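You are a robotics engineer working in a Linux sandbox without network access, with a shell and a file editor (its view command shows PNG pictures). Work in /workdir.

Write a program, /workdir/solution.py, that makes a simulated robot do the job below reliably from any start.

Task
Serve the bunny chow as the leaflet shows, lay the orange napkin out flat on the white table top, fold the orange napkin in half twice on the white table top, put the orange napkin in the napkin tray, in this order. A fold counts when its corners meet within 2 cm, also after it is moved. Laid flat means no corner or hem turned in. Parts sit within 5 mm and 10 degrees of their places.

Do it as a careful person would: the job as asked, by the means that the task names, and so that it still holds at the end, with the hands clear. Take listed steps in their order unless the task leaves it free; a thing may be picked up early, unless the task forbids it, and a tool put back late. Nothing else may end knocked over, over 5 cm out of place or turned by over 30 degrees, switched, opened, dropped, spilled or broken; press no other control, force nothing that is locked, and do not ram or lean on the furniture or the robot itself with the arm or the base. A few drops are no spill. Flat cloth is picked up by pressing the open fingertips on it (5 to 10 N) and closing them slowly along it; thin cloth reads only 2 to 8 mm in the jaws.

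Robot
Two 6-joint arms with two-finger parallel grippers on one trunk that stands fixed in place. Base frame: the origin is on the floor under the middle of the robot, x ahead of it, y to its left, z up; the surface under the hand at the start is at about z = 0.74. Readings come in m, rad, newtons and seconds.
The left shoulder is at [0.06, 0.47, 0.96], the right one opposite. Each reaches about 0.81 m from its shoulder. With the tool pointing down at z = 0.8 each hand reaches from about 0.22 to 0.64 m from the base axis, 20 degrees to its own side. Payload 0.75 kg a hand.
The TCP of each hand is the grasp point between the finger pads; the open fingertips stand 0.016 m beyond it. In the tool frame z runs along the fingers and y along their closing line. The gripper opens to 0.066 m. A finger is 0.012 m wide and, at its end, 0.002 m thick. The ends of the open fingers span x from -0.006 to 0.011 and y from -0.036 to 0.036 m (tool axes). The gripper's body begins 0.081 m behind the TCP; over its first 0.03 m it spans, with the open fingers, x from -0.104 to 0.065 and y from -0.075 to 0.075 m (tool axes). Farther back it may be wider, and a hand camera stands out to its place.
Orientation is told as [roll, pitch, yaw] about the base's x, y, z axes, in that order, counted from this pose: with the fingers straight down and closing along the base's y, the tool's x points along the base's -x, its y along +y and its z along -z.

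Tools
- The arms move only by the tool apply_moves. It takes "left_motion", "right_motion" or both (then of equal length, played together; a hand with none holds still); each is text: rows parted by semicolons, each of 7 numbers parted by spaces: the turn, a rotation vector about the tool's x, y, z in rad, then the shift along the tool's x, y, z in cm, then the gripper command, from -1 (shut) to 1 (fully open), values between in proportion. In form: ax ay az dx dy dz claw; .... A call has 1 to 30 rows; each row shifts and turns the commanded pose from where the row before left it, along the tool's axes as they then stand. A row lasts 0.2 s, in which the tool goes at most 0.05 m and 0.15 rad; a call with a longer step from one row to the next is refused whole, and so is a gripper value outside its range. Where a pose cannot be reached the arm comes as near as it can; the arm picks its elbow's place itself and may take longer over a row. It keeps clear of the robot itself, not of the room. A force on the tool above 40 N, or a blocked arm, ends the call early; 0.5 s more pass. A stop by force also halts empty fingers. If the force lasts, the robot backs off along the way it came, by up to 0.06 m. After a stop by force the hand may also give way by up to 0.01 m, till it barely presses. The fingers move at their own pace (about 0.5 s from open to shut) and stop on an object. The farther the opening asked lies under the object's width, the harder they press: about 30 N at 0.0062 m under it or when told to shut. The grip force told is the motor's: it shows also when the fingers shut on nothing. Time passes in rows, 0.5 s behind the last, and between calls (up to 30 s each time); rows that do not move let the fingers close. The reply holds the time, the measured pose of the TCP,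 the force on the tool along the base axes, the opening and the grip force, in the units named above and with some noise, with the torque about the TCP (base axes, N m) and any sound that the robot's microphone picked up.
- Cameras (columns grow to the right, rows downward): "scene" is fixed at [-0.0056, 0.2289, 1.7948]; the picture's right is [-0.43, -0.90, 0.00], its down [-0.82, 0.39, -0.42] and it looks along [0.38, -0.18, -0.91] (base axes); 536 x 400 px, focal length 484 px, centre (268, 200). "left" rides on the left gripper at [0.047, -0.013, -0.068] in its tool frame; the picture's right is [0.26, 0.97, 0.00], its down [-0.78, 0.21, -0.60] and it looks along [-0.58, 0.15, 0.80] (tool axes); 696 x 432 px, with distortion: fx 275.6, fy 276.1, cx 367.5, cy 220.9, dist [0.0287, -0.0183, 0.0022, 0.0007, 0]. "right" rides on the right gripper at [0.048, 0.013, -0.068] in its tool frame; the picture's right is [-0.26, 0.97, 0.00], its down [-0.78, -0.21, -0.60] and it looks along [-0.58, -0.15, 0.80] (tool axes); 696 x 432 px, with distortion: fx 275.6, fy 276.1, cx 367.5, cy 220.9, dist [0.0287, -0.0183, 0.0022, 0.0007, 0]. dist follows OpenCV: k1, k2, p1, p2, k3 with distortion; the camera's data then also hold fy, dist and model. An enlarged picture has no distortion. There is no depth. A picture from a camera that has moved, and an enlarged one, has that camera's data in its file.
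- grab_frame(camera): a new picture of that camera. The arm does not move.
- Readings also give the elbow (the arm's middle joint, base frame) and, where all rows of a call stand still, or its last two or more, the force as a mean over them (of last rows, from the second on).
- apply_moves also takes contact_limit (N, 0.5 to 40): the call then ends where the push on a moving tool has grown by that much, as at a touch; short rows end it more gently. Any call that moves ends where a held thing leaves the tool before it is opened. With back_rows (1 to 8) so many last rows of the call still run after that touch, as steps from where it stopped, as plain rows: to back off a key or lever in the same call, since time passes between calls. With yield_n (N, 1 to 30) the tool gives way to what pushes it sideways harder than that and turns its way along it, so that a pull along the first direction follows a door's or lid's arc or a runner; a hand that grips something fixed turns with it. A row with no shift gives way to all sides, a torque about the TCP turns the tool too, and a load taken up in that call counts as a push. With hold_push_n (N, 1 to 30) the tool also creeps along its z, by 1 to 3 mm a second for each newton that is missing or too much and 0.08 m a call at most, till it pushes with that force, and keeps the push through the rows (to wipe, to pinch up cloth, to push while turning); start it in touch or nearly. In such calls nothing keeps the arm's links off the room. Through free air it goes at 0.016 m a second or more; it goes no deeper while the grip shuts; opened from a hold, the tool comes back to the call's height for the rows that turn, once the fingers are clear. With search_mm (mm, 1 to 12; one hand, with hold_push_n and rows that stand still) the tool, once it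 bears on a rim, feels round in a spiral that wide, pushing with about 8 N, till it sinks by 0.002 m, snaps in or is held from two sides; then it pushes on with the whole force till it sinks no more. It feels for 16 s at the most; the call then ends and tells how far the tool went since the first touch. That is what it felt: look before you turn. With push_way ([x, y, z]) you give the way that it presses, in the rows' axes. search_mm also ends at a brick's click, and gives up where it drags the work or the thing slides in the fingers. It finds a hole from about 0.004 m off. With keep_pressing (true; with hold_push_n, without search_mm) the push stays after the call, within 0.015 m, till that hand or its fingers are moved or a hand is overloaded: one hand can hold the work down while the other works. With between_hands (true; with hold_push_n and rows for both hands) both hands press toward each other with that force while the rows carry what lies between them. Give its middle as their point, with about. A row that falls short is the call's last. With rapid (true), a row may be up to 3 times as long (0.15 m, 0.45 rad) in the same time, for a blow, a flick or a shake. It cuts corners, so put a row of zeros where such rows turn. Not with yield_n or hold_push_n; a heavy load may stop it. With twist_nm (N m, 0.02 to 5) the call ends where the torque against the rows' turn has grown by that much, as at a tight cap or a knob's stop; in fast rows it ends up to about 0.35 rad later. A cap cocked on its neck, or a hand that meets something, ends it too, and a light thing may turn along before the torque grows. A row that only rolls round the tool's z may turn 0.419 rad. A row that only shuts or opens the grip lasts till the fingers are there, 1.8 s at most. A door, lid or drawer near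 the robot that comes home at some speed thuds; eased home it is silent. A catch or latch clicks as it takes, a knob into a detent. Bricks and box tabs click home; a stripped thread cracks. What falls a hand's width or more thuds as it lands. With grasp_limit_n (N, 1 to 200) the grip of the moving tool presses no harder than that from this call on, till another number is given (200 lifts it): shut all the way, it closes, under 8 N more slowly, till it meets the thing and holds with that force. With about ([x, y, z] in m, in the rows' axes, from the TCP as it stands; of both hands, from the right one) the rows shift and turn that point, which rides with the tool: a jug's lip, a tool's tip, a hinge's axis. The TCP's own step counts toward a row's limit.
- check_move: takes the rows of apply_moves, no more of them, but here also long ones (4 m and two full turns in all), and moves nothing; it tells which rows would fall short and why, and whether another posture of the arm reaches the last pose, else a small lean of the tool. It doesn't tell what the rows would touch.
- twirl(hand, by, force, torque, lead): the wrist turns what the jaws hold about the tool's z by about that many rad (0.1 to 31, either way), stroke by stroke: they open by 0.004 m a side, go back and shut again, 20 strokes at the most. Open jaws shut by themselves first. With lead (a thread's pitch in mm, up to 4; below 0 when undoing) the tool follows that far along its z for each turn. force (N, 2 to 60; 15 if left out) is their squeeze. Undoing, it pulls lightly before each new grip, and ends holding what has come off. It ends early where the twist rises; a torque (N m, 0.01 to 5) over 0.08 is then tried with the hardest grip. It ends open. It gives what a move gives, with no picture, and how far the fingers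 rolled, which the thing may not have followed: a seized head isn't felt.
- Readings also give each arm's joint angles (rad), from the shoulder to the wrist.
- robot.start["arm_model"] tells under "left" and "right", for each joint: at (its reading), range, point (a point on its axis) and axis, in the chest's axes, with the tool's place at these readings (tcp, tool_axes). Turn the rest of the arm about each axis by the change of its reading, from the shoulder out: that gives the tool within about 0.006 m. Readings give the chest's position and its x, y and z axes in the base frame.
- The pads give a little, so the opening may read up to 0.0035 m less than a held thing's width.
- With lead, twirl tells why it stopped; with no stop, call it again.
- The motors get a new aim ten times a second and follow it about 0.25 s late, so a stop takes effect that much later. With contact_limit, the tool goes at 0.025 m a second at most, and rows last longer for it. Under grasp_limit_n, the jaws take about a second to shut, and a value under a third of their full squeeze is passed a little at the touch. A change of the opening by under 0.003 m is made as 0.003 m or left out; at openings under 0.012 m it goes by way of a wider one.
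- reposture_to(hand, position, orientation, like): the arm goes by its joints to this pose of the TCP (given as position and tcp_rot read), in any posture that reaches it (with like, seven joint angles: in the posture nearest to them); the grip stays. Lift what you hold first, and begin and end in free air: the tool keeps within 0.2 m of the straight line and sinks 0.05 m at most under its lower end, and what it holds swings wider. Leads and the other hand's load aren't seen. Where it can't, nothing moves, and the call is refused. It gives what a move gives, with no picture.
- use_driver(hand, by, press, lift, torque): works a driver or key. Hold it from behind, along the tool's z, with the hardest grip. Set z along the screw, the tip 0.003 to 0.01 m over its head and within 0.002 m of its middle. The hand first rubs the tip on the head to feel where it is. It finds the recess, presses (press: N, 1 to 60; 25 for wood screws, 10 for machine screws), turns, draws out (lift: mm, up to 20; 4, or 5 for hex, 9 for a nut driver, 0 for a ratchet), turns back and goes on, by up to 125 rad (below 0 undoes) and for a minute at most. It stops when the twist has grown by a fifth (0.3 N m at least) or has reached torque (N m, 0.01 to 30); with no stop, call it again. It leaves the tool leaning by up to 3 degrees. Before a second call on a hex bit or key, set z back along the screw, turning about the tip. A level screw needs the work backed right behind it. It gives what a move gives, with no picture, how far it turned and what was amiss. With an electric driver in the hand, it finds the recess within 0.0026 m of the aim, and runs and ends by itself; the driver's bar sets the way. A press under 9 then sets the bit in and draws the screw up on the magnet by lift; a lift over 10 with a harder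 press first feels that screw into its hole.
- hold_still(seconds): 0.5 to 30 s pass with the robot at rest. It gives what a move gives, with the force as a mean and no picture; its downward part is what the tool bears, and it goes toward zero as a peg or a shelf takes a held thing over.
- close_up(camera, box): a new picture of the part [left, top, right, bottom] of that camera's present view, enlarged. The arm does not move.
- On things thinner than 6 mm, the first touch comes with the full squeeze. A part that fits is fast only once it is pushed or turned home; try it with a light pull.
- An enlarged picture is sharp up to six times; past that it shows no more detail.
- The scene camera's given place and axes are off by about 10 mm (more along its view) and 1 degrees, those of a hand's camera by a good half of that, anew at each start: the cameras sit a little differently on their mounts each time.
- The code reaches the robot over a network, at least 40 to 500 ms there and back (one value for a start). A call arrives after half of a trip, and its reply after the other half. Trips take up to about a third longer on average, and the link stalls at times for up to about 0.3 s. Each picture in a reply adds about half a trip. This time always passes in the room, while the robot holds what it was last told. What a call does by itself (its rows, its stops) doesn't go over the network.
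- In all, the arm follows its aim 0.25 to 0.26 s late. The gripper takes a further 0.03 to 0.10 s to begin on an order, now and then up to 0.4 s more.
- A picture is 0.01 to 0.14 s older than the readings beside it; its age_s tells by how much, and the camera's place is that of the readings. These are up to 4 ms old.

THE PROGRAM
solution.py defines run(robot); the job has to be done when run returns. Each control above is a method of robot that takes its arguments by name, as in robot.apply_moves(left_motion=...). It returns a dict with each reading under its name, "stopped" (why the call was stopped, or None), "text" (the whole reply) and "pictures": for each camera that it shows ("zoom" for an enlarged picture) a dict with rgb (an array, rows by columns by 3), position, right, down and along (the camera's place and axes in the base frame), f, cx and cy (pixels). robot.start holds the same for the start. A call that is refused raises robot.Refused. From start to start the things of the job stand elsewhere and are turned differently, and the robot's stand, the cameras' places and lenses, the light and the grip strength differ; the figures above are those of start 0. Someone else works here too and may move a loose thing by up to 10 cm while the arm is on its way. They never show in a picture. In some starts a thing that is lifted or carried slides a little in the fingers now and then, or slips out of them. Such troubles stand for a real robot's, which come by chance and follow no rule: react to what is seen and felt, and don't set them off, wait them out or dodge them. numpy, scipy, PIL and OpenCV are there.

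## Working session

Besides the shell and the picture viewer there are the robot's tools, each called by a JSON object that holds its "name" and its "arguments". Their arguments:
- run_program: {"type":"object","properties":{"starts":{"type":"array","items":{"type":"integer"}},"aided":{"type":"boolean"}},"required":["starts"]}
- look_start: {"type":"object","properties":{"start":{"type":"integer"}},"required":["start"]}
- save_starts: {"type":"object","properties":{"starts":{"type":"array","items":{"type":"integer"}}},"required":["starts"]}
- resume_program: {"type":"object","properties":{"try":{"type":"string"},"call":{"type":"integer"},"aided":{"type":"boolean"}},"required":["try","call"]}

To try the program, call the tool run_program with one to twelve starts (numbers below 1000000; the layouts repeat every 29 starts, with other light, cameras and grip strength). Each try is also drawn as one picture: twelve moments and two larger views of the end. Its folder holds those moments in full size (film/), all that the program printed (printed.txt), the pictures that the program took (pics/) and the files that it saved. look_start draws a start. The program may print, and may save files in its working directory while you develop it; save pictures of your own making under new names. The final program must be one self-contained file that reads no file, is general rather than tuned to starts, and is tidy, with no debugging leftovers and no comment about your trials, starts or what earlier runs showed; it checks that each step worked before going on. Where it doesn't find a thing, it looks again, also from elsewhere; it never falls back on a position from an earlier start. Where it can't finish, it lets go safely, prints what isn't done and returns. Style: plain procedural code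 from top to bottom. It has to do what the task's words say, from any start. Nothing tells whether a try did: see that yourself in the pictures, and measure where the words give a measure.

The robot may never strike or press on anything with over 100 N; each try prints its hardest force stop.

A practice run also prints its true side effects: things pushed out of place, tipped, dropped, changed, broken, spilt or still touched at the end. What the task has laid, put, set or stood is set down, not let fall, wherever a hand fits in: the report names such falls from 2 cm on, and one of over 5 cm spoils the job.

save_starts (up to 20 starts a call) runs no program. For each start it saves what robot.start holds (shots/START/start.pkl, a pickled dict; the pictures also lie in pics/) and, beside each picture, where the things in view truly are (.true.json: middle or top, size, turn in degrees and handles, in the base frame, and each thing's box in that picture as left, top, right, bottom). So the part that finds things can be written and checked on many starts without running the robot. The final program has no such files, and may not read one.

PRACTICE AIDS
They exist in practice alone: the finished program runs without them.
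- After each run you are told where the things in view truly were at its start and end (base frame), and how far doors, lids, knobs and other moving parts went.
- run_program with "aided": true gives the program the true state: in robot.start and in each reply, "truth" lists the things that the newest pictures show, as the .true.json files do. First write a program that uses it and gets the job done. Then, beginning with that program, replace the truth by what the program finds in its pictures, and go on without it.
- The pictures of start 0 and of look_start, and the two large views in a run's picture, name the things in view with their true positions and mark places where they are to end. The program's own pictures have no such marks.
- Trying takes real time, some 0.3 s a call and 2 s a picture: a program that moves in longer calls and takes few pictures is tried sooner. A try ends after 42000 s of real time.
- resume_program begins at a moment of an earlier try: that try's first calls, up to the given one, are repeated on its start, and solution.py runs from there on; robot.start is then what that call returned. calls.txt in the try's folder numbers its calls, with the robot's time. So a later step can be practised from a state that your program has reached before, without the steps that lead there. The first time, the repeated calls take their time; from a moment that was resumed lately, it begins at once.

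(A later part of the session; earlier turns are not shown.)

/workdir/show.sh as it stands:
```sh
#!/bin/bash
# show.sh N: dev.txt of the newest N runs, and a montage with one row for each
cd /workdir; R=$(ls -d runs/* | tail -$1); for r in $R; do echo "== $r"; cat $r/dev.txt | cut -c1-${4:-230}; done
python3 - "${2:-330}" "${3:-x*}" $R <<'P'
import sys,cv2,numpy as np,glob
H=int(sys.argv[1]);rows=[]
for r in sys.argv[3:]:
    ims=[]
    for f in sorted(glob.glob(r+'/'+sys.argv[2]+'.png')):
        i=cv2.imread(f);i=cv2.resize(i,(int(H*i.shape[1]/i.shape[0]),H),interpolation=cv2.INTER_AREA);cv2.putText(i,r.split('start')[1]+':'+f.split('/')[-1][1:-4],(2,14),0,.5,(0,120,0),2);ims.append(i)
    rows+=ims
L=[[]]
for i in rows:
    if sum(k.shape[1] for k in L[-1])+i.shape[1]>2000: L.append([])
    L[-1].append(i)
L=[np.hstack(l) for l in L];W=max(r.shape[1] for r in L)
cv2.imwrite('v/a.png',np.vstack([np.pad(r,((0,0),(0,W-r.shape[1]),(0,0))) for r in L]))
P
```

{"name": "resume_program", "arguments": {"try": "152_start53", "call": 365, "aided": true}}

```text
start 53: the program ran to its end; ended at 664 s after 45 calls; force stops 0; side effects: none; picture: runs/173_start53/film.png
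truly, at the start (base frame, m): serving board middle [0.301, -0.174, 0.748], turned -85.0 degrees; curry-filled loaf middle [0.42, -0.516, 0.77], turned 106.0 degrees; bread plug middle [0.518, -0.351, 0.752], turned -130.0 degrees; sambal spoon middle [0.487, -0.124, 0.746], turned 130.0 degrees; carrot sambal dish middle [0.539, -0.265, 0.756], turned 80.0 degrees; chutney dish middle [0.46, -0.429, 0.756], turned -13.0 degrees; raita dish middle [0.274, -0.422, 0.756], turned 12.0 degrees; orange napkin middle [0.45, 0.039, 0.76], its own corners [[0.435, 0.068, 0.74], [0.382, -0.013, 0.743], [0.426, -0.08, 0.741], [0.55, 0.125, 0.741]], 32% lying open; white table top top [0.506, -0.06, 0.74], turned -90.0 degrees; tray top [0.371, 0.346, 0.745], turned -53.0 degrees; napkin tray middle [0.371, 0.346, 0.754], turned -53.0 degrees; leaflet middle [0.702, -0.267, 0.873], turned -94.0 degrees
truly, at the end (base frame, m): serving board middle [0.324, -0.296, 0.748], turned -81.0 degrees; curry-filled loaf middle [0.314, -0.234, 0.779], turned 99.0 degrees; bread plug middle [0.315, -0.235, 0.812], turned -81.0 degrees; sambal spoon middle [0.275, -0.347, 0.755], turned -82.0 degrees; carrot sambal dish middle [0.375, -0.3, 0.765], turned 41.0 degrees; chutney dish middle [0.385, -0.363, 0.765], turned -96.0 degrees; raita dish middle [0.327, -0.34, 0.765], turned 66.0 degrees; orange napkin middle [0.417, 0.008, 0.745], its own corners [[0.49, -0.058, 0.741], [0.493, -0.051, 0.741], [0.482, -0.06, 0.741], [0.489, -0.06, 0.741]], 26% lying open; white table top top [0.506, -0.06, 0.74], turned -90.0 degrees; napkin tray middle [0.371, 0.346, 0.754], turned -53.0 degrees; leaflet middle [0.702, -0.267, 0.873], turned -94.0 degrees
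```

```bash
cd /workdir && ./show.sh 2 300 'x*[kpg]'
```

```text
== runs/172_start42
FOLD 2 1>2: -1,-1,-1 0>2: -296,3,-1 3>2: -294,4,1 | z 2 top 7 max 296
   middle left ahead 0 taken 2 hem 3 score 0.52
   middle right ahead 1 taken 2 hem 5 score 0.64
   touch [-1 -1  2] 7N 43 loose [14]   gathered U 4 L -1 shift 0/1 y 17,17 top 19
 gap [(0.0016, 33)] 0 [2]
   clamped U 4 L -1 shift 0/1 y 18,17 top 20
   left up 25 U 7 L -0 shift -0/0 y 18,21 top 40
   middle right ahead -2 taken 0 hem 6 score 0.35
   left up 42 U 9 L 3 shift 2/2 y 25,23 top 57
   middle right ahead 2 taken 0 hem -0 score 0.30
   left up 53 U 14 L 6 shift 2/3 y 28,28 top 69
   middle right ahead 0 taken 0 hem -3 score 0.27
   left up 67 U 23 L 12 shift 1/4 y 32,33 top 83
   middle right ahead 0 taken 0 hem -1 score 0.21
   touch [0 1 2] 7N 42 loose [14]   gathered U 39 L 36 shift 4/9 y 26,40 top 89
 gap [(0.0018, 33)] 0 [2]
   clamped U 41 L 39 shift 5/10 y 24,39 top 89
   span 82
   hang 1>2: -20,27,16 0>2: -46,4,-21 3>2: -49,19,15 | z 24 top 168 max 54
   low [4, 3] [0.0016, 0.0018] 1>2: -9,10,0 0>2: -39,-7,0 3>2: -21,-5,1 | z 1 top 25 max 40
   off 1>2: -10,9,0 0>2: -40,-8,0 3>2: -23,-6,1 | z 1 top 24 max 41
F2 max 41 rel 17,2,-1 -14,-15,-1 -23,-5,-1 c3 [475. -58.   2.] open 0.29 top 24
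== runs/173_start53
FOLD 2 1>2: 6,1,-8 0>2: -288,-2,-9 3>2: -291,-1,-9 | z 10 top 10 max 297
   middle left ahead 0 taken 2 hem 4 score 0.51
   middle right ahead 2 taken 0 hem 1 score 0.64
   touch [ 0 -2  2] 7N 43 loose [12]   gathered U 8 L 9 shift 2/4 y 18,18 top 24
 gap [(0.0022, 25)] 0 [3]
   clamped U 13 L 15 shift -0/2 y 19,20 top 25
   left up 24 U 22 L 24 shift 0/2 y 21,21 top 43
   middle right ahead 0 taken 24 hem 14 score 0.24
   touch [0 2 3] 8N 22 loose [14]   gathered U 34 L 35 shift -1/1 y 23,16 top 47
 gap [(0.0051, 5)] 2 [4]
   clamped U 34 L 36 shift -1/1 y 23,16 top 49
   span 87
   hang 1>2: -21,3,-10 0>2: -32,2,-8 3>2: -32,-1,-2 | z 15 top 163 max 33
   low [4, 4] [0.0022, 0.0054] 1>2: -12,-8,0 0>2: -9,-1,0 3>2: -9,1,0 | z 1 top 26 max 14
   off 1>2: -12,-8,0 0>2: -8,-1,0 3>2: -7,0,0 | z 1 top 23 max 14
F2 max 14 rel 1,2,0 4,9,0 -7,0,0 c3 [489. -60.   1.] open 0.26 top 23
```

View /workdir/v/a.png

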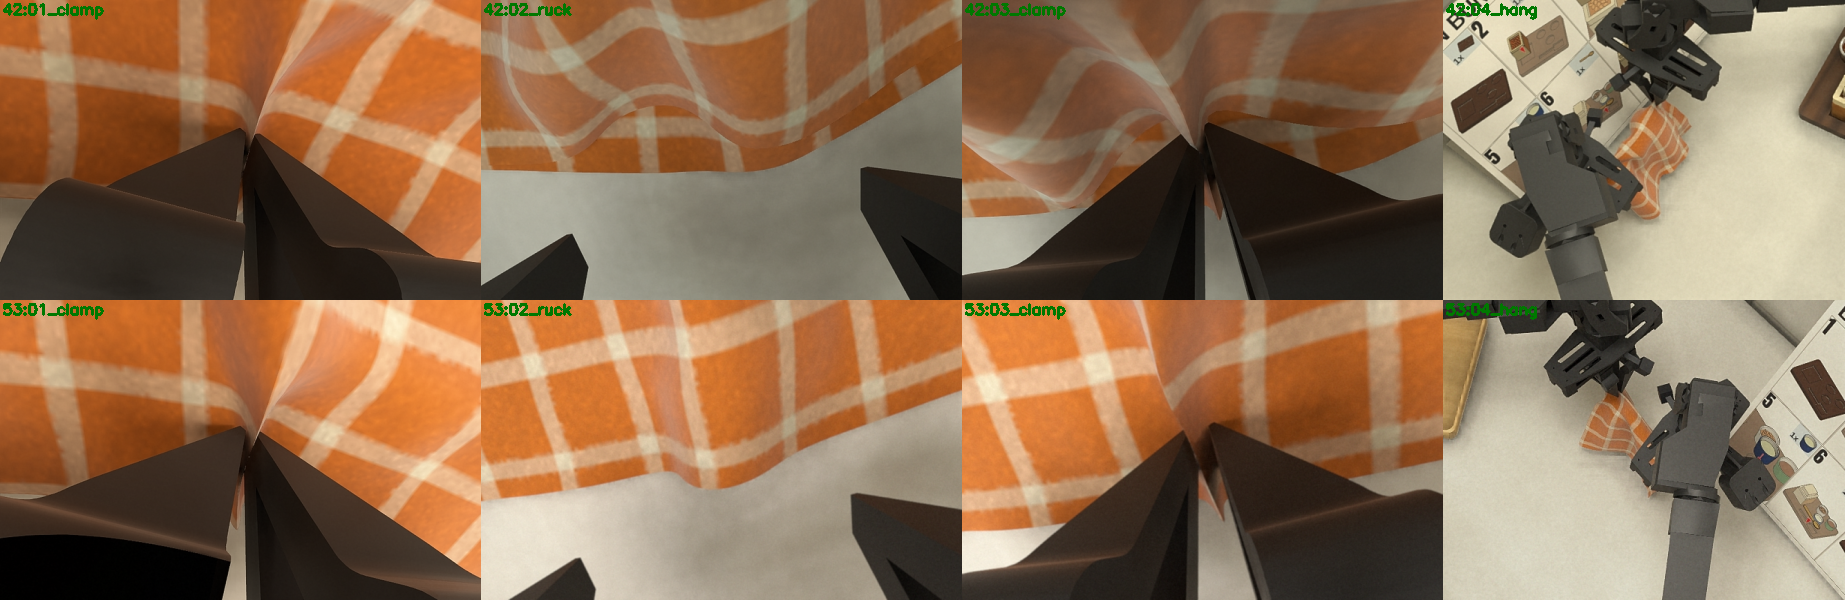

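```bash
cd /workdir; wc -l src/*.py; cat build.sh; ls; cat src/p8_fold.py
```

```text
   294 src/p1_arms.py
   448 src/p2_sight.py
   165 src/p3_survey.py
   125 src/p4_room.py
   457 src/p5_serve.py
    73 src/p6_board.py
   321 src/p7_napkin.py
   249 src/p8_fold.py
    74 src/p9_run.py
  2206 total
#!/bin/bash
# build.sh [experiment files]: concatenates the sources into solution.py; with none, the final program
cd /workdir
if [ -n "$1" ]; then cat src/p*.py dev_hooks.py "$@" > solution.py; else cat src/p*.py | grep -v '#D$' > solution.py; fi
cat src/p*.py | grep -v '#D$' > lib.py; python3 -m py_compile solution.py lib.py
D0.pkl
D15.pkl
D17.pkl
D8.pkl
__pycache__
bak1
build.sh
cal.py
cams4.pkl
costs.py
dev_hooks.py
dv.py
e1.py
e10.py
e11.py
e12.py
e13.py
e14.py
e15.py
e16.py
e17.py
e18.py
e19.py
e2.py
e20.py
e21.py
e22.py
e23.py
e24.py
e25.py
e26.py
e27.py
e28.py
e29.py
e3.py
e30.py
e31.py
e32.py
e33.py
e34.py
e35.py
e36.py
e37.py
e38.py
e39.py
e4.py
e40.py
e41.py
e42.py
e43.py
e44.py
e45.py
e46.py
e47.py
e48.py
e49.py
e5.py
e50.py
e51.py
e52.py
e53.py
e54.py
e55.py
e56.py
e57.py
e58.py
e59.py
e6.py
e60.py
e61.py
e62.py
e7.py
e8.py
e9.py
ex.py
ex_cloth.py
lay.py
lib.py
lv.py
m.sh
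mg.py
mont.py
mt.py
off.py
pics
runs
shots
show.sh
sm.py
solution.py
src
src_bak_0100
src_bak_0300
src_bak_1850
src_bak_2140
src_bak_2320
src_old_1206
start0
stops.py
stripes.py
t1.py
t10.py
t11.py
t12.py
t13.py
t14.py
t15.py
t16.py
t17.py
t18.py
t19.py
t2.py
t20.py
t21.py
t22.py
t23.py
t24.py
t25.py
t26.py
t27.py
t28.py
t3.py
t30.py
t31.py
t32.py
t33.py
t34.py
t4.py
t40.py
t41.py
t42.py
t43.py
t44.py
t45.py
t46.py
t4b.py
t5.py
t56.py
t6.py
t7.py
t8.py
t9.py
undef.py
v
xl.py


# ---------------------------------------------------------------- folding

# The napkin is pinched along its middle and lifted, so that its halves hang together; then it is laid down, crease first.
# The way down: how far the fingertips have gone on, their height, and the hand's tilt.
LAYING = np.array([(0.0, 0.162, 0.15), (0.015, 0.135, 0.2), (0.06, 0.115, 0.3), (0.11, 0.075, 0.45), (0.15, 0.03, 0.6), (0.18, 0.012, 0.65)])
ENTERING = np.array([(-0.132, 0.03, 0.4), (-0.118, 0.065, 0.35), (-0.08, 0.08, 0.35), (0.0, 0.062, 0.45), (0.04, 0.042, 0.55), (0.062, 0.026, 0.6)])
LEAVING = np.array([(0.016, 0.02, -0.08), (0.018, 0.06, -0.35)])
TRAY_LEVEL = 0.011
# The woven stripes: their spacing, and how far the first two lie from the narrow and from the wide margin's hem.
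STRIPE = 0.0339
MARGINS = (0.007, 0.016, 0.041, 0.05)
# For one layer and for two, the stages in which a ridge is gathered: the length of cloth between the fingers, and the opening that remains.
RIDGES = {1: ((0.044, 0.013),), 2: ((0.06, 0.034), (0.086, 0.013))}
V = dict(cycles=3, force=7.0, lean2=0.17, tilt2=0.48, insets1=(0.018, 0.018), insets2=(0.016, 0.018), regrip=(0.034, 0.5, 0.008))


def tipped(pose, forward, angle):
    """This pose, with the hand leaning over in this direction."""
    angles = Rotation.from_matrix(spin(angle * np.r_[-forward[1], forward[0], 0.0]) @ attitude(pose) @ DOWN).as_euler("xyz")
    return np.r_[pose[:3], pose[3:] + wrap(angles - pose[3:])]


def route_of(grip, forward, steps):
    """The poses of a hand that goes from this grip through these steps of [ahead, height, tilt]."""
    return np.array([tipped(grip + np.r_[ahead * forward, height, 0, 0, 0], forward, tilt) for ahead, height, tilt in steps])


def route_cost(hand, route, skip=()):
    return awkwardness(hand, np.array(route), np.full(len(route), 0.024), ["heap", *skip]).sum()


def stripe_offsets(views):
    """How far the middle of the spread napkin lies from its middle stripe, ahead and to the left: it is towards the wider margin."""
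    corners, offsets = spread_corners(views)[:, :2], []
    paleness = [np.where(view["free"], -view["hue"][..., 1], np.nan) for view in views]
    for sides in ([[0, 3], [1, 2]], [[0, 1], [3, 2]]):
        hems = np.linspace(corners[sides][:, 0], corners[sides][:, 1], 60)
        hems = JOB["cloth"][length(hems[..., None, :] - JOB["cloth"]).argmin(-1)]
        inward = unit(hems[:, ::-1] - hems)
        pale = [np.nanmean(from_above(views, paleness, at_height(hems + inset * inward, TABLE + 0.002)), 0) for inset in MARGINS]
        wide = (pale[1] + pale[3] - pale[0] - pale[2]) @ [1, -1]
        print('   stripes', (pale[1] + pale[3] - pale[0] - pale[2]).round(2), end='')  #D
        offsets.append(np.sign(wide) * (MARGINS[1] - MARGINS[0]) / 2)
    return offsets


def middle_of_side(hand, side, offset):
    """Look at a side of the napkin, given as [x, y, direction], with this hand's own camera.  Gives it anew,
    at the hem beside the cloth's middle, and the length of cloth that a ridge has already taken up there."""
    view = look(hand)
    along, inward = np.arange(-0.095, 0.0955, 0.001), np.arange(-0.025, 0.065, 0.001)
    points = at_height(laid(combinations(along, -SIDE[hand] * inward), side), TABLE + 0.002).reshape(len(along), -1, 3)
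    like, flanks = from_above([view], [likeness(view, "cloth")], points), np.abs(np.abs(along) - 0.03) < 0.012
    if np.isnan(like[flanks]).all(0).any():
        return np.r_[side[:3], 0.0]
    hem = inward[0] + 0.001 * (1 - np.nanmean(like[flanks], 0)).sum()
    paleness = np.where(like > 0.5, from_above([view], [-view["hue"][..., 1]], points), np.nan)[:, (inward > hem + 0.006) & (inward < hem + 0.036)]
    paleness = ndimage.gaussian_filter1d(np.nan_to_num(paleness - np.nanmean(paleness)).mean(1), 2.0)
    guesses = combinations(np.arange(-0.02, 0.0205, 0.001), np.arange(0.0, 0.032, 0.002))
    stripes = guesses[:, :1] - offset + STRIPE * np.arange(-2, 3) - guesses[:, 1:] / 2 * np.sign(np.arange(-2, 3))
    scores = np.interp(stripes, along, paleness) @ [0.5, 1, 0.7, 1, 0.5] - 10 * np.abs(guesses[:, 0])
    ahead, taken = guesses[scores.argmax()]
    print('   middle', hand, 'ahead %.0f taken %.0f hem %.0f score %.2f' % (ahead * 1e3, taken * 1e3, hem * 1e3, scores.max())); sidemap(view, points, stripes[scores.argmax()], hem)  #D
    return np.r_[laid([ahead, -SIDE[hand] * hem], side), side[2], taken]


def lay_down(routes, forward):
    """Draw the hanging napkin down along these routes, let go of its crease and slip the fingers off it."""
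    glide({hand: route[:2] for hand, route in routes.items()}, pace=0.015)
    stack('   hang'); snap('hang', at=np.mean([where(h)[:3] for h in routes], 0) - [0, 0, .07], rad=.2)  #D
    glide({hand: route[2:4] for hand, route in routes.items()}, pace=0.015)
    glide({hand: route[4:] for hand, route in routes.items()}, pace=0.012)
    stack('   low %s %s' % ([round((where(h)[2] - TABLE) * 1e3) for h in routes], [gap(h) for h in routes]))  #D
    set_opening(routes, 0.02, 2)
    glide({hand: route_of(route[-1], forward, LEAVING) for hand, route in routes.items()}, pace=0.012)
    for hand in routes:
        renew_aim(hand)
    stack('   off')  #D
    JOB["cloth"] = np.mean([route[-1, :2] for route in routes.values()], 0) - 0.055 * forward + circle(0.1)


def ridge_pose(hand, point, yaw, layers):
    """A hand, leaning outward, with its fingers closing along this direction.  Over the narrow strip its long side is turned outward."""
    facing, lean = (1, -0.15) if layers == 1 else (-1, V['lean2'])
    return unwound(hand, [*point, TABLE, 0.0, lean, yaw - facing * SIDE[hand] * np.pi / 2])


def ridge_grips(sides, layers):
    """The poses in which the hands pinch a ridge that runs between the middles of these sides."""
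    yaw, insets = heading(sides["left"][:2] - sides["right"][:2]) - np.pi / 2, V['insets%d' % layers]
    return {hand: ridge_pose(hand, laid([0.0, -SIDE[hand] * inset], sides[hand]), yaw, layers) for hand, inset in zip(HANDS, insets)}


def take_middle(sides, layers):
    """Pinch the napkin at the middles of these sides.  Gives the grips, or None."""
    hover(ridge_grips(sides, layers))
    ends('start')  #D
    for stage, (span, rest) in enumerate(RIDGES[layers]):
        if stage:
            glide({hand: raised(backed(grips[hand], 0.06), 0.025) for hand in HANDS}, pace=0.015)
        sides = {hand: middle_of_side(hand, sides[hand], JOB["offsets"][layers - 1]) for hand in HANDS}
        grips = ridge_grips(sides, layers)
        gather(grips, {hand: np.clip(span - sides[hand][3], rest, OPENING) for hand in HANDS}, rest)
        ends('gathered')  #D
    held = shut(HANDS)
    ends('pinched'); JOB['tag'] = 'pinch%d' % layers; [look(h) for h in HANDS]; JOB['tag'] = None  #D
    if held:
        return grips
    smooth_down(grips)
    return None


def fold(corners, layers):
    """Both hands take the middles of the napkin's sides, lift it, and lay it down towards the robot."""
    sides = {hand: np.r_[(near + far) / 2, heading(far - near)] for hand, (near, far) in zip(HANDS, corners[[[1, 0], [2, 3]], :2])}
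    stack('FOLD %d' % layers, -way(sides['left'][2]))  #D
    grips, routes = take_middle(sides, layers), {}
    if grips is None:
        return False
    span = length(grips["left"][:2] - grips["right"][:2])
    hang = np.array([np.clip(JOB["spot"][0] + 0.15, 0.515, 0.53), np.clip(corners[:, 1].mean(), -0.02, JOB["spot"][1])])
    steps = LAYING * ([1, 1, 1] if layers == 1 else [0.88, 0.9, V['tilt2']])
    for hand in HANDS:
        over = ridge_pose(hand, hang + [0.0, SIDE[hand] * span / 2], 0.0, layers)
        routes[hand] = np.vstack([raised(grips[hand], steps[0, 1]), route_of(over, way(np.pi), steps)])
    print('   cost', [round(route_cost(h, [grips[h], *routes[h]])) for h in routes], *[g.round(2) for g in grips.values()])  #D
    lay_down(routes, way(np.pi))
    return True


def turn_strip():
    """Turn the once folded napkin a quarter round on the table, its crease to the left, with a fingertip of each hand."""
    start, end = cloth_box(), np.r_[JOB["spot"][0], min(JOB["spot"][1], 0.0), -np.pi / 2]
    places = np.linspace(start, end, 7)
    slide([{hand: cloth_pose(hand, laid([0.0, SIDE[hand] * 0.12], place), 0.0, place[2] + np.pi / 2)[0] for hand in HANDS} for place in places])
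    JOB["cloth"] = end[:2] + circle(0.1)


def lies_in_layers(layers):
    """Look at the napkin.  Gives its corners if it lies as a clean rectangle of so many layers, else None."""
    views = see_napkin()
    if views is None:
        return None
    corners = spread_corners(views)
    sides = np.sort(length(corners[:, :2] - np.roll(corners[:, :2], 1, 0)))
    excess = sides - NAPKIN / np.repeat([min(layers, 2), max(layers / 2, 1)], 2)
    nap('L%d share %.3f %s %s' % (layers, cloth_share(), corners[:, 3].round(2), (excess * 1e3).round())); topmap('L%d' % layers, views, cloth_box()[:2], marks=corners[:, :2])  #D
    return corners if excess.min() > -0.03 and excess.max() < 0.016 and 0.88 < layers * cloth_share() < 1.08 else None


def carry_route(crease, across):
    """The grip on the middle of a crease, given as [x, y, the way out], and the route from there into the tray."""
    opening, tilt, inset = V['regrip']
    grip = unwound("left", [*laid([-inset, 0.0], crease), TABLE, 0.0, 0.0, crease[2] + across])
    entry = crease[2] + wrap(PLACE["tray"][2] - crease[2], np.pi / 2)
    route = route_of(np.r_[PLACE["tray"][:2], grip[2:5], grip[5] + entry - crease[2]], way(entry), ENTERING)
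    route[:2, :2] += np.outer([1.0, 0.7], grip[:2] - route[0, :2])
    return np.vstack([raised(tipped(grip, way(crease[2]), tilt), opening / 2 * np.sin(tilt)), route])


def plan_entry(start):
    """Where the napkin that lies here is to lie beside the tray, and how the hand is turned against its crease."""
    plans = []
    for entry, across in combinations(PLACE["tray"][2] + np.arange(4) * np.pi / 2, [-np.pi / 2, np.pi / 2]):
        place = np.r_[PLACE["tray"][:2] - 0.205 * way(entry), start[2] + wrap(entry - start[2])]
        route = carry_route(np.r_[laid([0.074, 0.0], place), entry], across)
        cost = route_cost("left", route, ["tray"]) + 100 * (np.abs(route[:, 5] - bearing("left", route)).max() > 2.8)
        cost += 100 * (laid(rounded(0.074, 0.074, 0.0), place)[:, 0].min() < JOB["edge"] + 0.01) + 100 * (np.sin(entry) < 0.25)
        plans.append((cost + 20 * length(place[:2] - start[:2]), place, across))
    print('   carry costs', [round(p[0]) for p in plans], PLACE['tray'])  #D
    return min(plans, key=lambda plan: plan[0])[1:]


def slide_folded(start, end):
    """Under the left hand's open fingertips, turn the folded napkin and slide it to this place."""
    turned = np.r_[start[:2] - max(own_frame(end, start[:2])[0], 0.0) * way(end[2]), end[2]]
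    places = np.vstack([np.linspace(start, turned, 5), np.linspace(turned, end, int(length(end[:2] - turned[:2]) / 0.04) + 2)[1:]])
    plans = []
    for twist, aside in combinations(np.arange(4) * np.pi / 2, [0.0, -0.025]):
        poses = [cloth_pose("left", laid([-0.005, aside], place), 0.004, place[2] + twist, OPENING) for place in places]
        wound = np.abs(np.diff([pose[5] for pose, _ in poses])).max() > 1.5
        plans.append((sum(cost for _, cost in poses) + 1000 * wound - 40 * aside, [{"left": pose} for pose, _ in poses]))
    print('   slide costs', [round(p[0]) for p in plans], start, end)  #D
    slide(min(plans, key=lambda plan: plan[0])[1], OPENING)
    JOB["cloth"] = end[:2] + circle(0.07)


def see_crease(facing):
    """Look at the folded napkin.  Gives the middle of the edge that faces about this way as [x, y, the way out], or None."""
    views = see_napkin()
    if views is None:
        return None
    box = cloth_box()
    box[2] = facing + wrap(box[2] - facing, np.pi / 2)
    ahead, aside = own_frame(box, JOB["cloth"]).T
    middle = (aside[ahead > 0.03].min() + aside[ahead > 0.03].max()) / 2
    rel('BESIDE'); topmap('beside', views, box[:2], .16)  #D
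    return np.r_[laid([ahead[np.abs(aside - middle) < 0.02].max(), middle], box), box[2]]


def see_in_tray():
    """Look into the tray.  Gives the outline of the napkin there, or None."""
    views = [look_at("left", PLACE["tray"][:2] + [ahead, 0.0], 0.33) for ahead in (0.02, -0.06)]
    measure(views[1], "tray", 0.0)
    points = at_height(grid(PLACE["tray"][:2] - 0.18, PLACE["tray"][:2] + 0.18, 0.002), TABLE + TRAY_LEVEL)
    JOB["cloth"] = largest_piece(np.nan_to_num(from_above(views, [likeness(view, "cloth on wood") for view in views], points)) > 0.5, points)
    topmap('tray', views, PLACE['tray'], .16, marks=[] if JOB['cloth'] is None else JOB['cloth'][::15]); rel('TRAY')  #D
    return JOB["cloth"]


def square_in_tray():
    """Slide the napkin under two fingertips until it lies within the tray's rim.  True once it is seen to."""
    for tries_left in (3, 2, 1, 0):
        if see_in_tray() is None:
            return False
        box, reach = cloth_box(), np.abs(own_frame(PLACE["tray"], JOB["cloth"])).max()
        print('   in tray', own_frame(PLACE['tray'], box[:2]).round(3), np.degrees(wrap(PLACE["tray"][2] - box[2], np.pi / 2)).round(), reach.round(3))  #D
        if reach < 0.092 or not tries_left:
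            return reach < 0.1
        start = np.r_[at_height(box, TABLE + TRAY_LEVEL), 0.0, 0.0, 0.0]
        end = np.r_[at_height(PLACE["tray"], TABLE + TRAY_LEVEL), 0.0, 0.0, wrap(PLACE["tray"][2] - box[2], np.pi / 2)]
        slide([{"left": pose} for pose in np.linspace(start, end, 3)], OPENING)


def put_in_tray():
    """Slide the folded napkin to the tray's side, take it by its last crease and draw it in over the rim."""
    hand = "left"
    measure(look_at(hand, PLACE["tray"], 0.3), "tray", 0.14)
    start = cloth_box() + [0.0, 0.0, np.pi]
    place, across = plan_entry(start)
    slide_folded(start, place)
    crease = see_crease(place[2])
    if crease is None:
        return False
    checkpoint('beside')  #D
    grip, *route = carry_route(crease, across)
    hover({hand: grip})
    glide({hand: raised(grip, 0.04)}, pace=0.015, opening=V['regrip'][0])
    lower({hand: grip}, [0.022, 0.01, 0.003])
    press([hand], 3.0, 0.006)
    stack('   astride'); snap('astride', 'left')  #D
    if not shut([hand]):
        smooth_down({hand: grip})
        return False
    stack('   gripped'); snap('gripped', 'left')  #D
    lay_down({hand: np.array(route)}, way(place[2]))
    return square_in_tray()
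```

```bash
cd /workdir; cat src/p7_napkin.py; cat src/p9_run.py
```

```text
# ---------------------------------------------------------------- seeing the napkin

def cloth_map(views, middle, radius, step):
    """A grid of points on the table, and how much each looks like the napkin; NaN where it is not seen."""
    points = at_height(grid(middle - radius, middle + radius, step), TABLE + 0.002)
    like = from_above(views, [likeness(view, "cloth") for view in views], points)
    for name in ("board", "tray"):
        like[distance_to(name, points)[0] < 0.004] = 0.0
    return points[..., :2], like


def find_corners(views, middle, radius, step=0.002):
    """Square corners of the cloth that lie flat on the table, as rows of [x, y, the way inward, score]."""
    half = int(0.04 / step)
    points, like = cloth_map(views, middle, radius + half * step, step)
    like, points = np.nan_to_num(like, nan=0.5), points[half:-half, half:-half]
    offsets, angles, scores = grid((-half * step,) * 2, ((half + 0.5) * step,) * 2, step), np.arange(0, 2 * np.pi, 0.08), []
    for angle in angles:
        u, v = offsets @ way(angle - np.pi / 4), offsets @ way(angle + np.pi / 4)
        zones = [(like, (np.minimum(u, v) > 0.001) & (np.maximum(u, v) < 0.009))]
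        for across, along in ((u, v), (v, u)):
            zones += [(image, (np.abs(across - side) < 0.002) & (np.abs(along - 0.018) < 0.018)) for image, side in ((like, 0.003), (1 - like, -0.003))]
        scores.append(np.prod([cv2.matchTemplate(image, (zone / zone.sum()).astype(np.float32), cv2.TM_CCORR) for image, zone in zones], 0))
    best, inward = np.max(scores, 0), angles[np.argmax(scores, 0)]
    peaks = (best == ndimage.maximum_filter(best, half)) & (best > 0.3)
    return np.c_[points[peaks], inward[peaks], best[peaks]][np.argsort(-best[peaks])]


def see_napkin():
    """Look down on the napkin until all of its outline has been seen.  Gives the pictures, or None."""
    for shift in (None, 0.03, -0.04):
        if shift or JOB["cloth"] is None:
            for hand in HANDS:
                travel(hand, overview_poses(hand, (shift or 0.0) * SIDE[hand])[0])
            JOB["cloth"] = find_cloth(overview(HANDS, shift or 0.0), (0.15, -0.4), (0.8, 0.7))
        if JOB["cloth"] is None:
            continue
        middle = (JOB["cloth"].min(0) + JOB["cloth"].max(0)) / 2
        views, targets = [], [middle + [0.06, -0.03], middle + [-0.06, 0.0]]
        while targets and len(views) < 5:
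            views.append(look_at("left", targets.pop(), 0.35))
            JOB["cloth"] = find_cloth(views, middle - 0.3, middle + 0.3, 0.002)
            if JOB["cloth"] is not None and not targets:
                around = JOB["cloth"] + 0.012 * unit(JOB["cloth"] - JOB["cloth"].mean(0))
                hidden = np.isnan(from_above(views, [likeness(view, "table") for view in views], at_height(around[None], TABLE))[0])
                targets = [around[hidden][hidden.sum() // 2]] if hidden.sum() > 2 else []
        if JOB["cloth"] is not None:
            return views
    return None


DIAGONAL = 0.416


def cloth_box():
    """The middle and the turn of the smallest rectangle around the napkin."""
    middle, _, degrees = cv2.minAreaRect((JOB["cloth"] * 1000).astype(np.float32))
    return np.r_[np.array(middle) / 1000, wrap(np.radians(degrees), np.pi / 2)]


def cloth_share():
    """The share of its full area that the napkin covers."""
    return cv2.contourArea((JOB["cloth"] * 1000).astype(np.float32)) / (1000 * NAPKIN) ** 2


def spread_corners(views):
    """The corners of the spread napkin: far left, near left, near right, far right.
    For one that is turned in, the middle of the fold stands in with a score of 0."""
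    box = cloth_box()
    found, corners = find_corners(views, box[:2], 0.24), []
    for outward in box[2] + np.pi / 4 + np.arange(4) * np.pi / 2:
        out, aside = own_frame(np.r_[box[:2], outward], JOB["cloth"]).T
        tip = JOB["cloth"][out.argmax()]
        near = found[(length(found[:, :2] - tip) < 0.016) & (np.abs(wrap(found[:, 2] - outward - np.pi)) < 0.5)]
        corners.append(near[0] if len(near) else np.r_[JOB["cloth"][(out - 0.25 * np.abs(aside)).argmax()], outward + np.pi, 0.0])
    return np.array(corners)


def blunt_corners():
    """Where the napkin's outline juts out, as rows like those of find_corners: a corner may be turned in there."""
    hull = cv2.approxPolyDP(cv2.convexHull((JOB["cloth"] * 1000).astype(np.float32)), 11, True)[:, 0] / 1000
    inward = unit(np.roll(hull, 1, 0) - hull) + unit(np.roll(hull, -1, 0) - hull)
    return np.c_[hull, heading(inward), 0.1 * length(inward)][length(inward) > 0.7]


def corner_pair(views):
    """Two corners that seem to be the ends of the far hem, by hand, or None."""
    if cloth_share() > 0.6:
        return dict(zip(HANDS, spread_corners(views)[[0, 3]]))
    found = find_corners(views, JOB["cloth"].mean(0), 0.24)[:8]
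    found = np.vstack([found, *(corner for corner in blunt_corners() if (length(found[:, :2] - corner[:2]) > 0.03).all())])
    print('   found', found.round(2).tolist())  #D
    pairs = [(a[3] + b[3] + 6 * min(length(a[:2] - b[:2]), 0.24) + a[1] - b[1] + 5 * (a[0] + b[0]), i, j)
             for i, a in enumerate(found) for j, b in enumerate(found) if a[1] > b[1] and 0.13 < length(a[:2] - b[:2]) < NAPKIN + 0.02]
    return dict(zip(HANDS, found[list(max(pairs)[1:])])) if pairs else None


# ---------------------------------------------------------------- handling the napkin

PINCH = 0.036
LEAN = -0.45


def cloth_pose(hand, point, height, yaw, opening=0.0, lean=0.0):
    """The pose nearest to this lean that reaches this point with this yaw, and its cost.  For a pinch, the fingertips are level."""
    angles = combinations(np.arange(-0.9, 0.91, 0.075) if opening < PINCH / 2 else [0.0], np.arange(-0.9, 0.91, 0.075), [yaw])
    poses = unwound(hand, np.c_[np.tile(at_height(point, TABLE + height), (len(angles), 1)), angles])
    cost = awkwardness(hand, poses, np.full(len(poses), opening), ["heap"]) + (angles[:, :2] - [0, lean]) ** 2 @ [4 + 800 * opening, 4]
    return poses[cost.argmin()], cost.min()


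def holds(hands):
    return all(gap(hand) > 0.001 for hand in hands)


def close_along(openings):
    """Close the fingers slowly to these openings while the hands creep, which keeps them closing evenly against the cloth."""
    rows = int(max(gap(hand) - opening for hand, opening in openings.items()) / 0.006) + 1
    return play({hand: [np.r_[raised(ARM[hand]["goal"], 0.0001 * step), gap(hand) + (opening - gap(hand)) * step / rows]
                        for step in range(1, rows + 1)] for hand, opening in openings.items()})


def gather(poses, openings, rest):
    """Press the open fingertips on the cloth and close them along it to the opening that is to remain: a ridge rises between them."""
    for hand in poses:
        ARM[hand]["opening"] = openings[hand]
    glide({hand: raised(pose, 0.04) for hand, pose in poses.items()}, pace=0.015, grasp_limit_n=200)
    lower(poses, [0.022, 0.01, 0.003])
    for _ in range(3):
        press(poses, V['force'], 0.012)
        print('   touch', *[(str(((where(h) - poses[h]) * 1e3).round()[:3].astype(int)) + ' %.0fN %.0f' % (push_felt(h), gap(h) * 1e3)) for h in poses], end='')  #D
        if close_along(dict.fromkeys(poses, rest)) or max(map(gap, poses)) < rest + 0.004:
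            break
    print(' loose', [round(gap(h) * 1e3) for h in poses], end='')  #D


def shut(hands):
    """Shut the fingers on the ridge between them.  True if all hands hold it."""
    if max(map(gap, hands)) > 0.017:
        close_along(dict.fromkeys(hands, 0.013))
    for _ in range(3):
        play({hand: [np.r_[raised(ARM[hand]["goal"], 0.0001), 0.0]] for hand in hands})
        if all(JOB["reply"][hand + "_grasp_force"] > 15 or gap(hand) < 0.004 for hand in hands):
            break
    print(' gap', [(gap(h), round(JOB['reply'][h + '_grasp_force'])) for h in hands], _, [round((where(h)[2] - TABLE) * 1e3) for h in hands])  #D
    return holds(hands)


def lift_off(hands, height=0.07):
    glide({hand: raised(where(hand), height) for hand in hands}, pace=0.015)
    for hand in hands:
        renew_aim(hand)


def smooth_down(poses, shift=(0.0, 0.0)):
    """Set the pinched cloth down, and stroke the pinch flat with the fingers, which open as the hands go on by this shift."""
    lower(poses, [0.014, 0.003])
    press(poses, 4.0, 0.012)
    steps = np.linspace(0.3, 1, 8)[:, None]
    play({hand: np.r_[ARM[hand]["goal"], 0.0] + steps * np.r_[shift, 0, 0, 0, 0, PINCH + 0.01] for hand in poses})
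    lift_off(poses)


def hover(poses):
    """Bring the open hands over these poses; a hand that has none goes out of the way."""
    for hand in HANDS:
        if hand not in poses:
            park(hand)
    for hand in sorted(poses, key=lambda hand: abs(ARM[hand]["goal"][1])):
        travel(hand, raised(backed(poses[hand], 0.06), 0.02), OPENING, skip=["heap"])


def closer_corner(hand, corner):
    """A corner as this hand's own camera shows it; the corner as given if only cloth is seen there, else None."""
    view = look(hand)
    found = find_corners([view], corner[:2], 0.02)
    if len(found) and found[0, 3] > 0.45 and abs(wrap(found[0, 2] - corner[2])) < 0.5:
        print('   corner', hand, (found[0] - corner).round(3))  #D
        return found[0]
    like = np.nan_to_num(cloth_map([view], corner[:2] + 0.03 * way(corner[2]), 0.01, 0.002)[1], nan=1.0).mean()
    print('   no corner', hand, like, found[:1])  #D
    return corner if like > 0.5 else None


def corner_pose(hand, corner):
    """The pose and cost of a pinch at this corner whose ridge runs about along the hem to the other hand."""
    hem, side = corner[2] + SIDE[hand] * np.pi / 4, corner[2] - SIDE[hand] * np.pi / 4
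    plans = []
    for twist in np.arange(-0.6, 0.61, 0.15):
        inset = np.array([0.013, 0.005]) + PINCH / 2 * np.abs([np.sin(twist), np.cos(twist)])
        pose, cost = cloth_pose(hand, corner[:2] + inset @ way(np.array([hem, side])), 0.0, hem + twist, PINCH, LEAN)
        plans.append((pose, cost + 4 * abs(twist)))
    return min(plans, key=lambda plan: plan[1])


def slide(route, opening=0.0):
    """Press the fingertips on the cloth at the first of these poses and slide it along the table through the others."""
    hover(route[0])
    glide({hand: raised(pose, 0.04) for hand, pose in route[0].items()}, pace=0.015, opening=opening)
    lower(route[0], [0.022, 0.012, 0.004])
    for poses in route[1:]:
        press(poses, 4.0, 0.012)
        glide({hand: raised(pose, 0.003) for hand, pose in poses.items()}, pace=0.01, fine=True)
    lift_off(route[0])


def stroke(start, shift):
    """Draw this point of the cloth along the table, with the hand that reaches it best."""
    plans = []
    for hand in HANDS:
        yaw = bearing(hand, start + shift / 2)
        (first, first_cost), (last, last_cost) = (cloth_pose(hand, point, 0.0, yaw) for point in (start, start + shift))
        plans.append((first_cost + last_cost, hand, first, last))
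    cost, hand, first, last = min(plans, key=lambda plan: plan[0])
    print('   stroke', hand, round(cost, 1), first[:2], shift)  #D
    if cost < 100:
        slide([{hand: first}, {hand: last}])


def outward_stroke(hand, corner, inward, pull):
    """The first and last pose of a fingertip that draws this corner outward, from as near to it as the hand reaches."""
    plans = []
    for inset, twist in combinations([0.016, 0.04, 0.07, 0.1], [-0.8, 0.0, 0.8]):
        last, cost = cloth_pose(hand, corner + (inset - pull) * inward, 0.0, bearing(hand, corner) + twist)
        first = last + np.r_[pull * inward, 0, 0, 0, 0]
        plans.append((cost + strain(hand, first) + 150 * inset, first, last))
    print('   pull', hand, round(min(p[0] for p in plans), 1), round(pull, 3))  #D
    return min(plans, key=lambda plan: plan[0])[1:]


def tighten(corners):
    """Draw the ridges out of the spread napkin: two fingertips pull the ends of its slacker diagonal apart."""
    ends = min(corners[[0, 2]], corners[[1, 3]], key=lambda ends: length(ends[0, :2] - ends[1, :2]) - 0.012 * (ends[:, 3].min() == 0))
    across = ends[1, :2] - ends[0, :2]
    pull = np.clip((DIAGONAL - length(across)) / 2 + 0.004, 0.006, 0.028)
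    strokes = {hand: outward_stroke(hand, end[:2], SIDE[hand] * unit(across), pull) for hand, end in zip(HANDS, ends)}
    slide([{hand: strokes[hand][step] for hand in HANDS} for step in (0, 1)])


def pair_poses(place, span, ahead, height, opening=0.0):
    """Both hands, leaning outward, at the ends of a line that runs across this place, so far ahead of it."""
    return {hand: cloth_pose(hand, laid([ahead, SIDE[hand] * span / 2], place), height, place[2] - SIDE[hand] * np.pi / 2, opening, LEAN)[0]
            for hand in HANDS}


def glide_pair(route, pace=0.015):
    glide({hand: [poses[hand] for poses in route] for hand in HANDS}, pace)


def hands_span():
    return length(where("left")[:2] - where("right")[:2])


def stretch(place, span, ahead, height):
    """Part the hands until the cloth between them holds them back.  Gives the span at which it is just taut."""
    for span in np.arange(span + 0.01, 0.33, 0.01):
        creep(pair_poses(place, span, ahead, height))
        if span - hands_span() > 0.004 or not holds(HANDS):
            break
    return hands_span() - 0.004


def hang_and_lay():
    """Lift the napkin by the two corners in hand, let it hang free and draw it down onto its place."""
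    place, span = np.r_[JOB["spot"], 0.0], min(0.22, hands_span())
    glide_pair([{hand: raised(where(hand), 0.04) for hand in HANDS}, pair_poses(place, span, -0.11, 0.31)], 0.02)
    span = stretch(place, span, -0.11, 0.31)
    print('   span', span, [gap(h) for h in HANDS]); nap()  #D
    glide_pair([pair_poses(place, span, ahead, height)
                for ahead, height in ((-0.163, 0.29), (-0.078, 0.188), (0.022, 0.104), (0.128, 0.05))], 0.02)
    glide_pair([pair_poses(place, span, 0.122, 0.02)], 0.01)
    nap()  #D
    smooth_down(pair_poses(place, span, 0.122, 0.0, PINCH / 3), (0.023, 0.0))
    JOB["cloth"] = JOB["spot"] + circle(0.1)


def take_corners(corners):
    """Pinch these corners, each with its hand.  True if both are held."""
    hover({hand: corner_pose(hand, corners[hand])[0] for hand in HANDS})
    seen = {hand: closer_corner(hand, corners[hand]) for hand in HANDS}
    if any(corner is None for corner in seen.values()):
        return False
    poses = {hand: corner_pose(hand, seen[hand])[0] for hand in HANDS}
    print('   take', poses)  #D
    gather(poses, dict.fromkeys(HANDS, PINCH), 0.013)
    if shut(poses):
        return True
    smooth_down(poses)
    return False


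def lay_flat():
    """Spread the napkin on its place.  Gives its corners once it is seen to lie flat, else None."""
    pulls = lifts = 0
    while lifts < 4:
        views = see_napkin()
        if views is None:
            return None
        corners, share = spread_corners(views), cloth_share()
        slack = DIAGONAL - length(corners[:2, :2] - corners[2:, :2]).min()
        nap('LAY share %.3f slack %.0f %s' % (share, slack * 1e3, corners[:, 3].round(2))); topmap('lay', views, cloth_box()[:2], marks=corners[:, :2])  #D
        if corners[:, 3].min() > 0 and share > 0.935 - 0.007 * pulls and slack < 0.01 + 0.002 * pulls:
            JOB["offsets"] = stripe_offsets(views)
            return corners
        if share > 0.8 and pulls < 4:
            pulls += 1
            tighten(corners)
            continue
        pair, pulls, lifts = corner_pair(views), 0, lifts + 1
        if pair is None:
            return None
        print('   pair', [pair[h].round(3) for h in HANDS])  #D
        hand = max(HANDS, key=lambda hand: corner_pose(hand, pair[hand])[1])
        if corner_pose(hand, pair[hand])[1] > 3:
            start = pair[hand][:2] + 0.02 * way(pair[hand][2])
            stroke(start, np.clip(JOB["spot"] + [0.05, SIDE[hand] * 0.12] - start, -0.08, 0.08))
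        elif take_corners(pair):
            hang_and_lay()
    return None


# ---------------------------------------------------------------- the job

NAPKIN_STEPS = ("napkin laid flat", "first fold", "second fold", "napkin in the tray")


def serve_all():
    """Look over the table and put the parts on the board in the leaflet's order.  True if all sit there."""
    views = survey(0.0) or survey(0.03) or survey(-0.04)
    if not views:
        return False
    find_things(views[:6])
    JOB["home"] = PLACE["board"].copy()
    if not all(name in PLACE or look_for(name) for name in SEATS):
        return False
    draw_out_board()
    for name in SEATS:
        JOB['tag'] = name  #D
        if not serve(name):
            return False
        JOB["done"].append(name)
    checkpoint('served')  #D
    return True


def fold_twice():
    """Spread the napkin and fold it twice.  Gives the direction of the last fold, or None."""
    JOB["done"] = list(SEATS)
    corners = lay_flat()
    if corners is None:
        return None
    JOB["done"].append("napkin laid flat")
    JOB['Q'] = corners; checkpoint('flat')  #D
    return fold_flat(corners)


def fold_flat(corners):
    if not fold(corners, 1) or lies_in_layers(2) is None:
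        return False
    JOB["done"].append("first fold")
    checkpoint('f1')  #D
    turn_strip()
    corners = lies_in_layers(2)
    JOB['Q'] = corners; checkpoint('turned')  #D
    return corners is not None and fold(corners, 2) and lies_in_layers(4) is not None


def do_napkin():
    JOB["spot"] = napkin_spot()
    print('NAPKIN spot', JOB['spot'], JOB['edge'], PLACE.get('leaflet'), PLACE['tray'])  #D
    make_room()
    checkpoint('room')  #D
    if any(fold_twice() for _ in range(V['cycles'])):
        JOB["done"].append("second fold")
        checkpoint('f2')  #D
        if put_in_tray():
            JOB["done"].append("napkin in the tray")
        checkpoint('tray')  #D
    if slide_board(JOB["home"]):
        JOB["done"].append("board back in its place")


def run(robot):
    begin(robot)
    for hand in HANDS:
        renew_aim(hand)
    if serve_all():
        do_napkin()
    for hand in HANDS:
        park(hand)
    missing = [step for step in (*SEATS, *NAPKIN_STEPS, "board back in its place") if step not in JOB["done"]]
    if missing:
        print("Not done:", ", ".join(missing))
```

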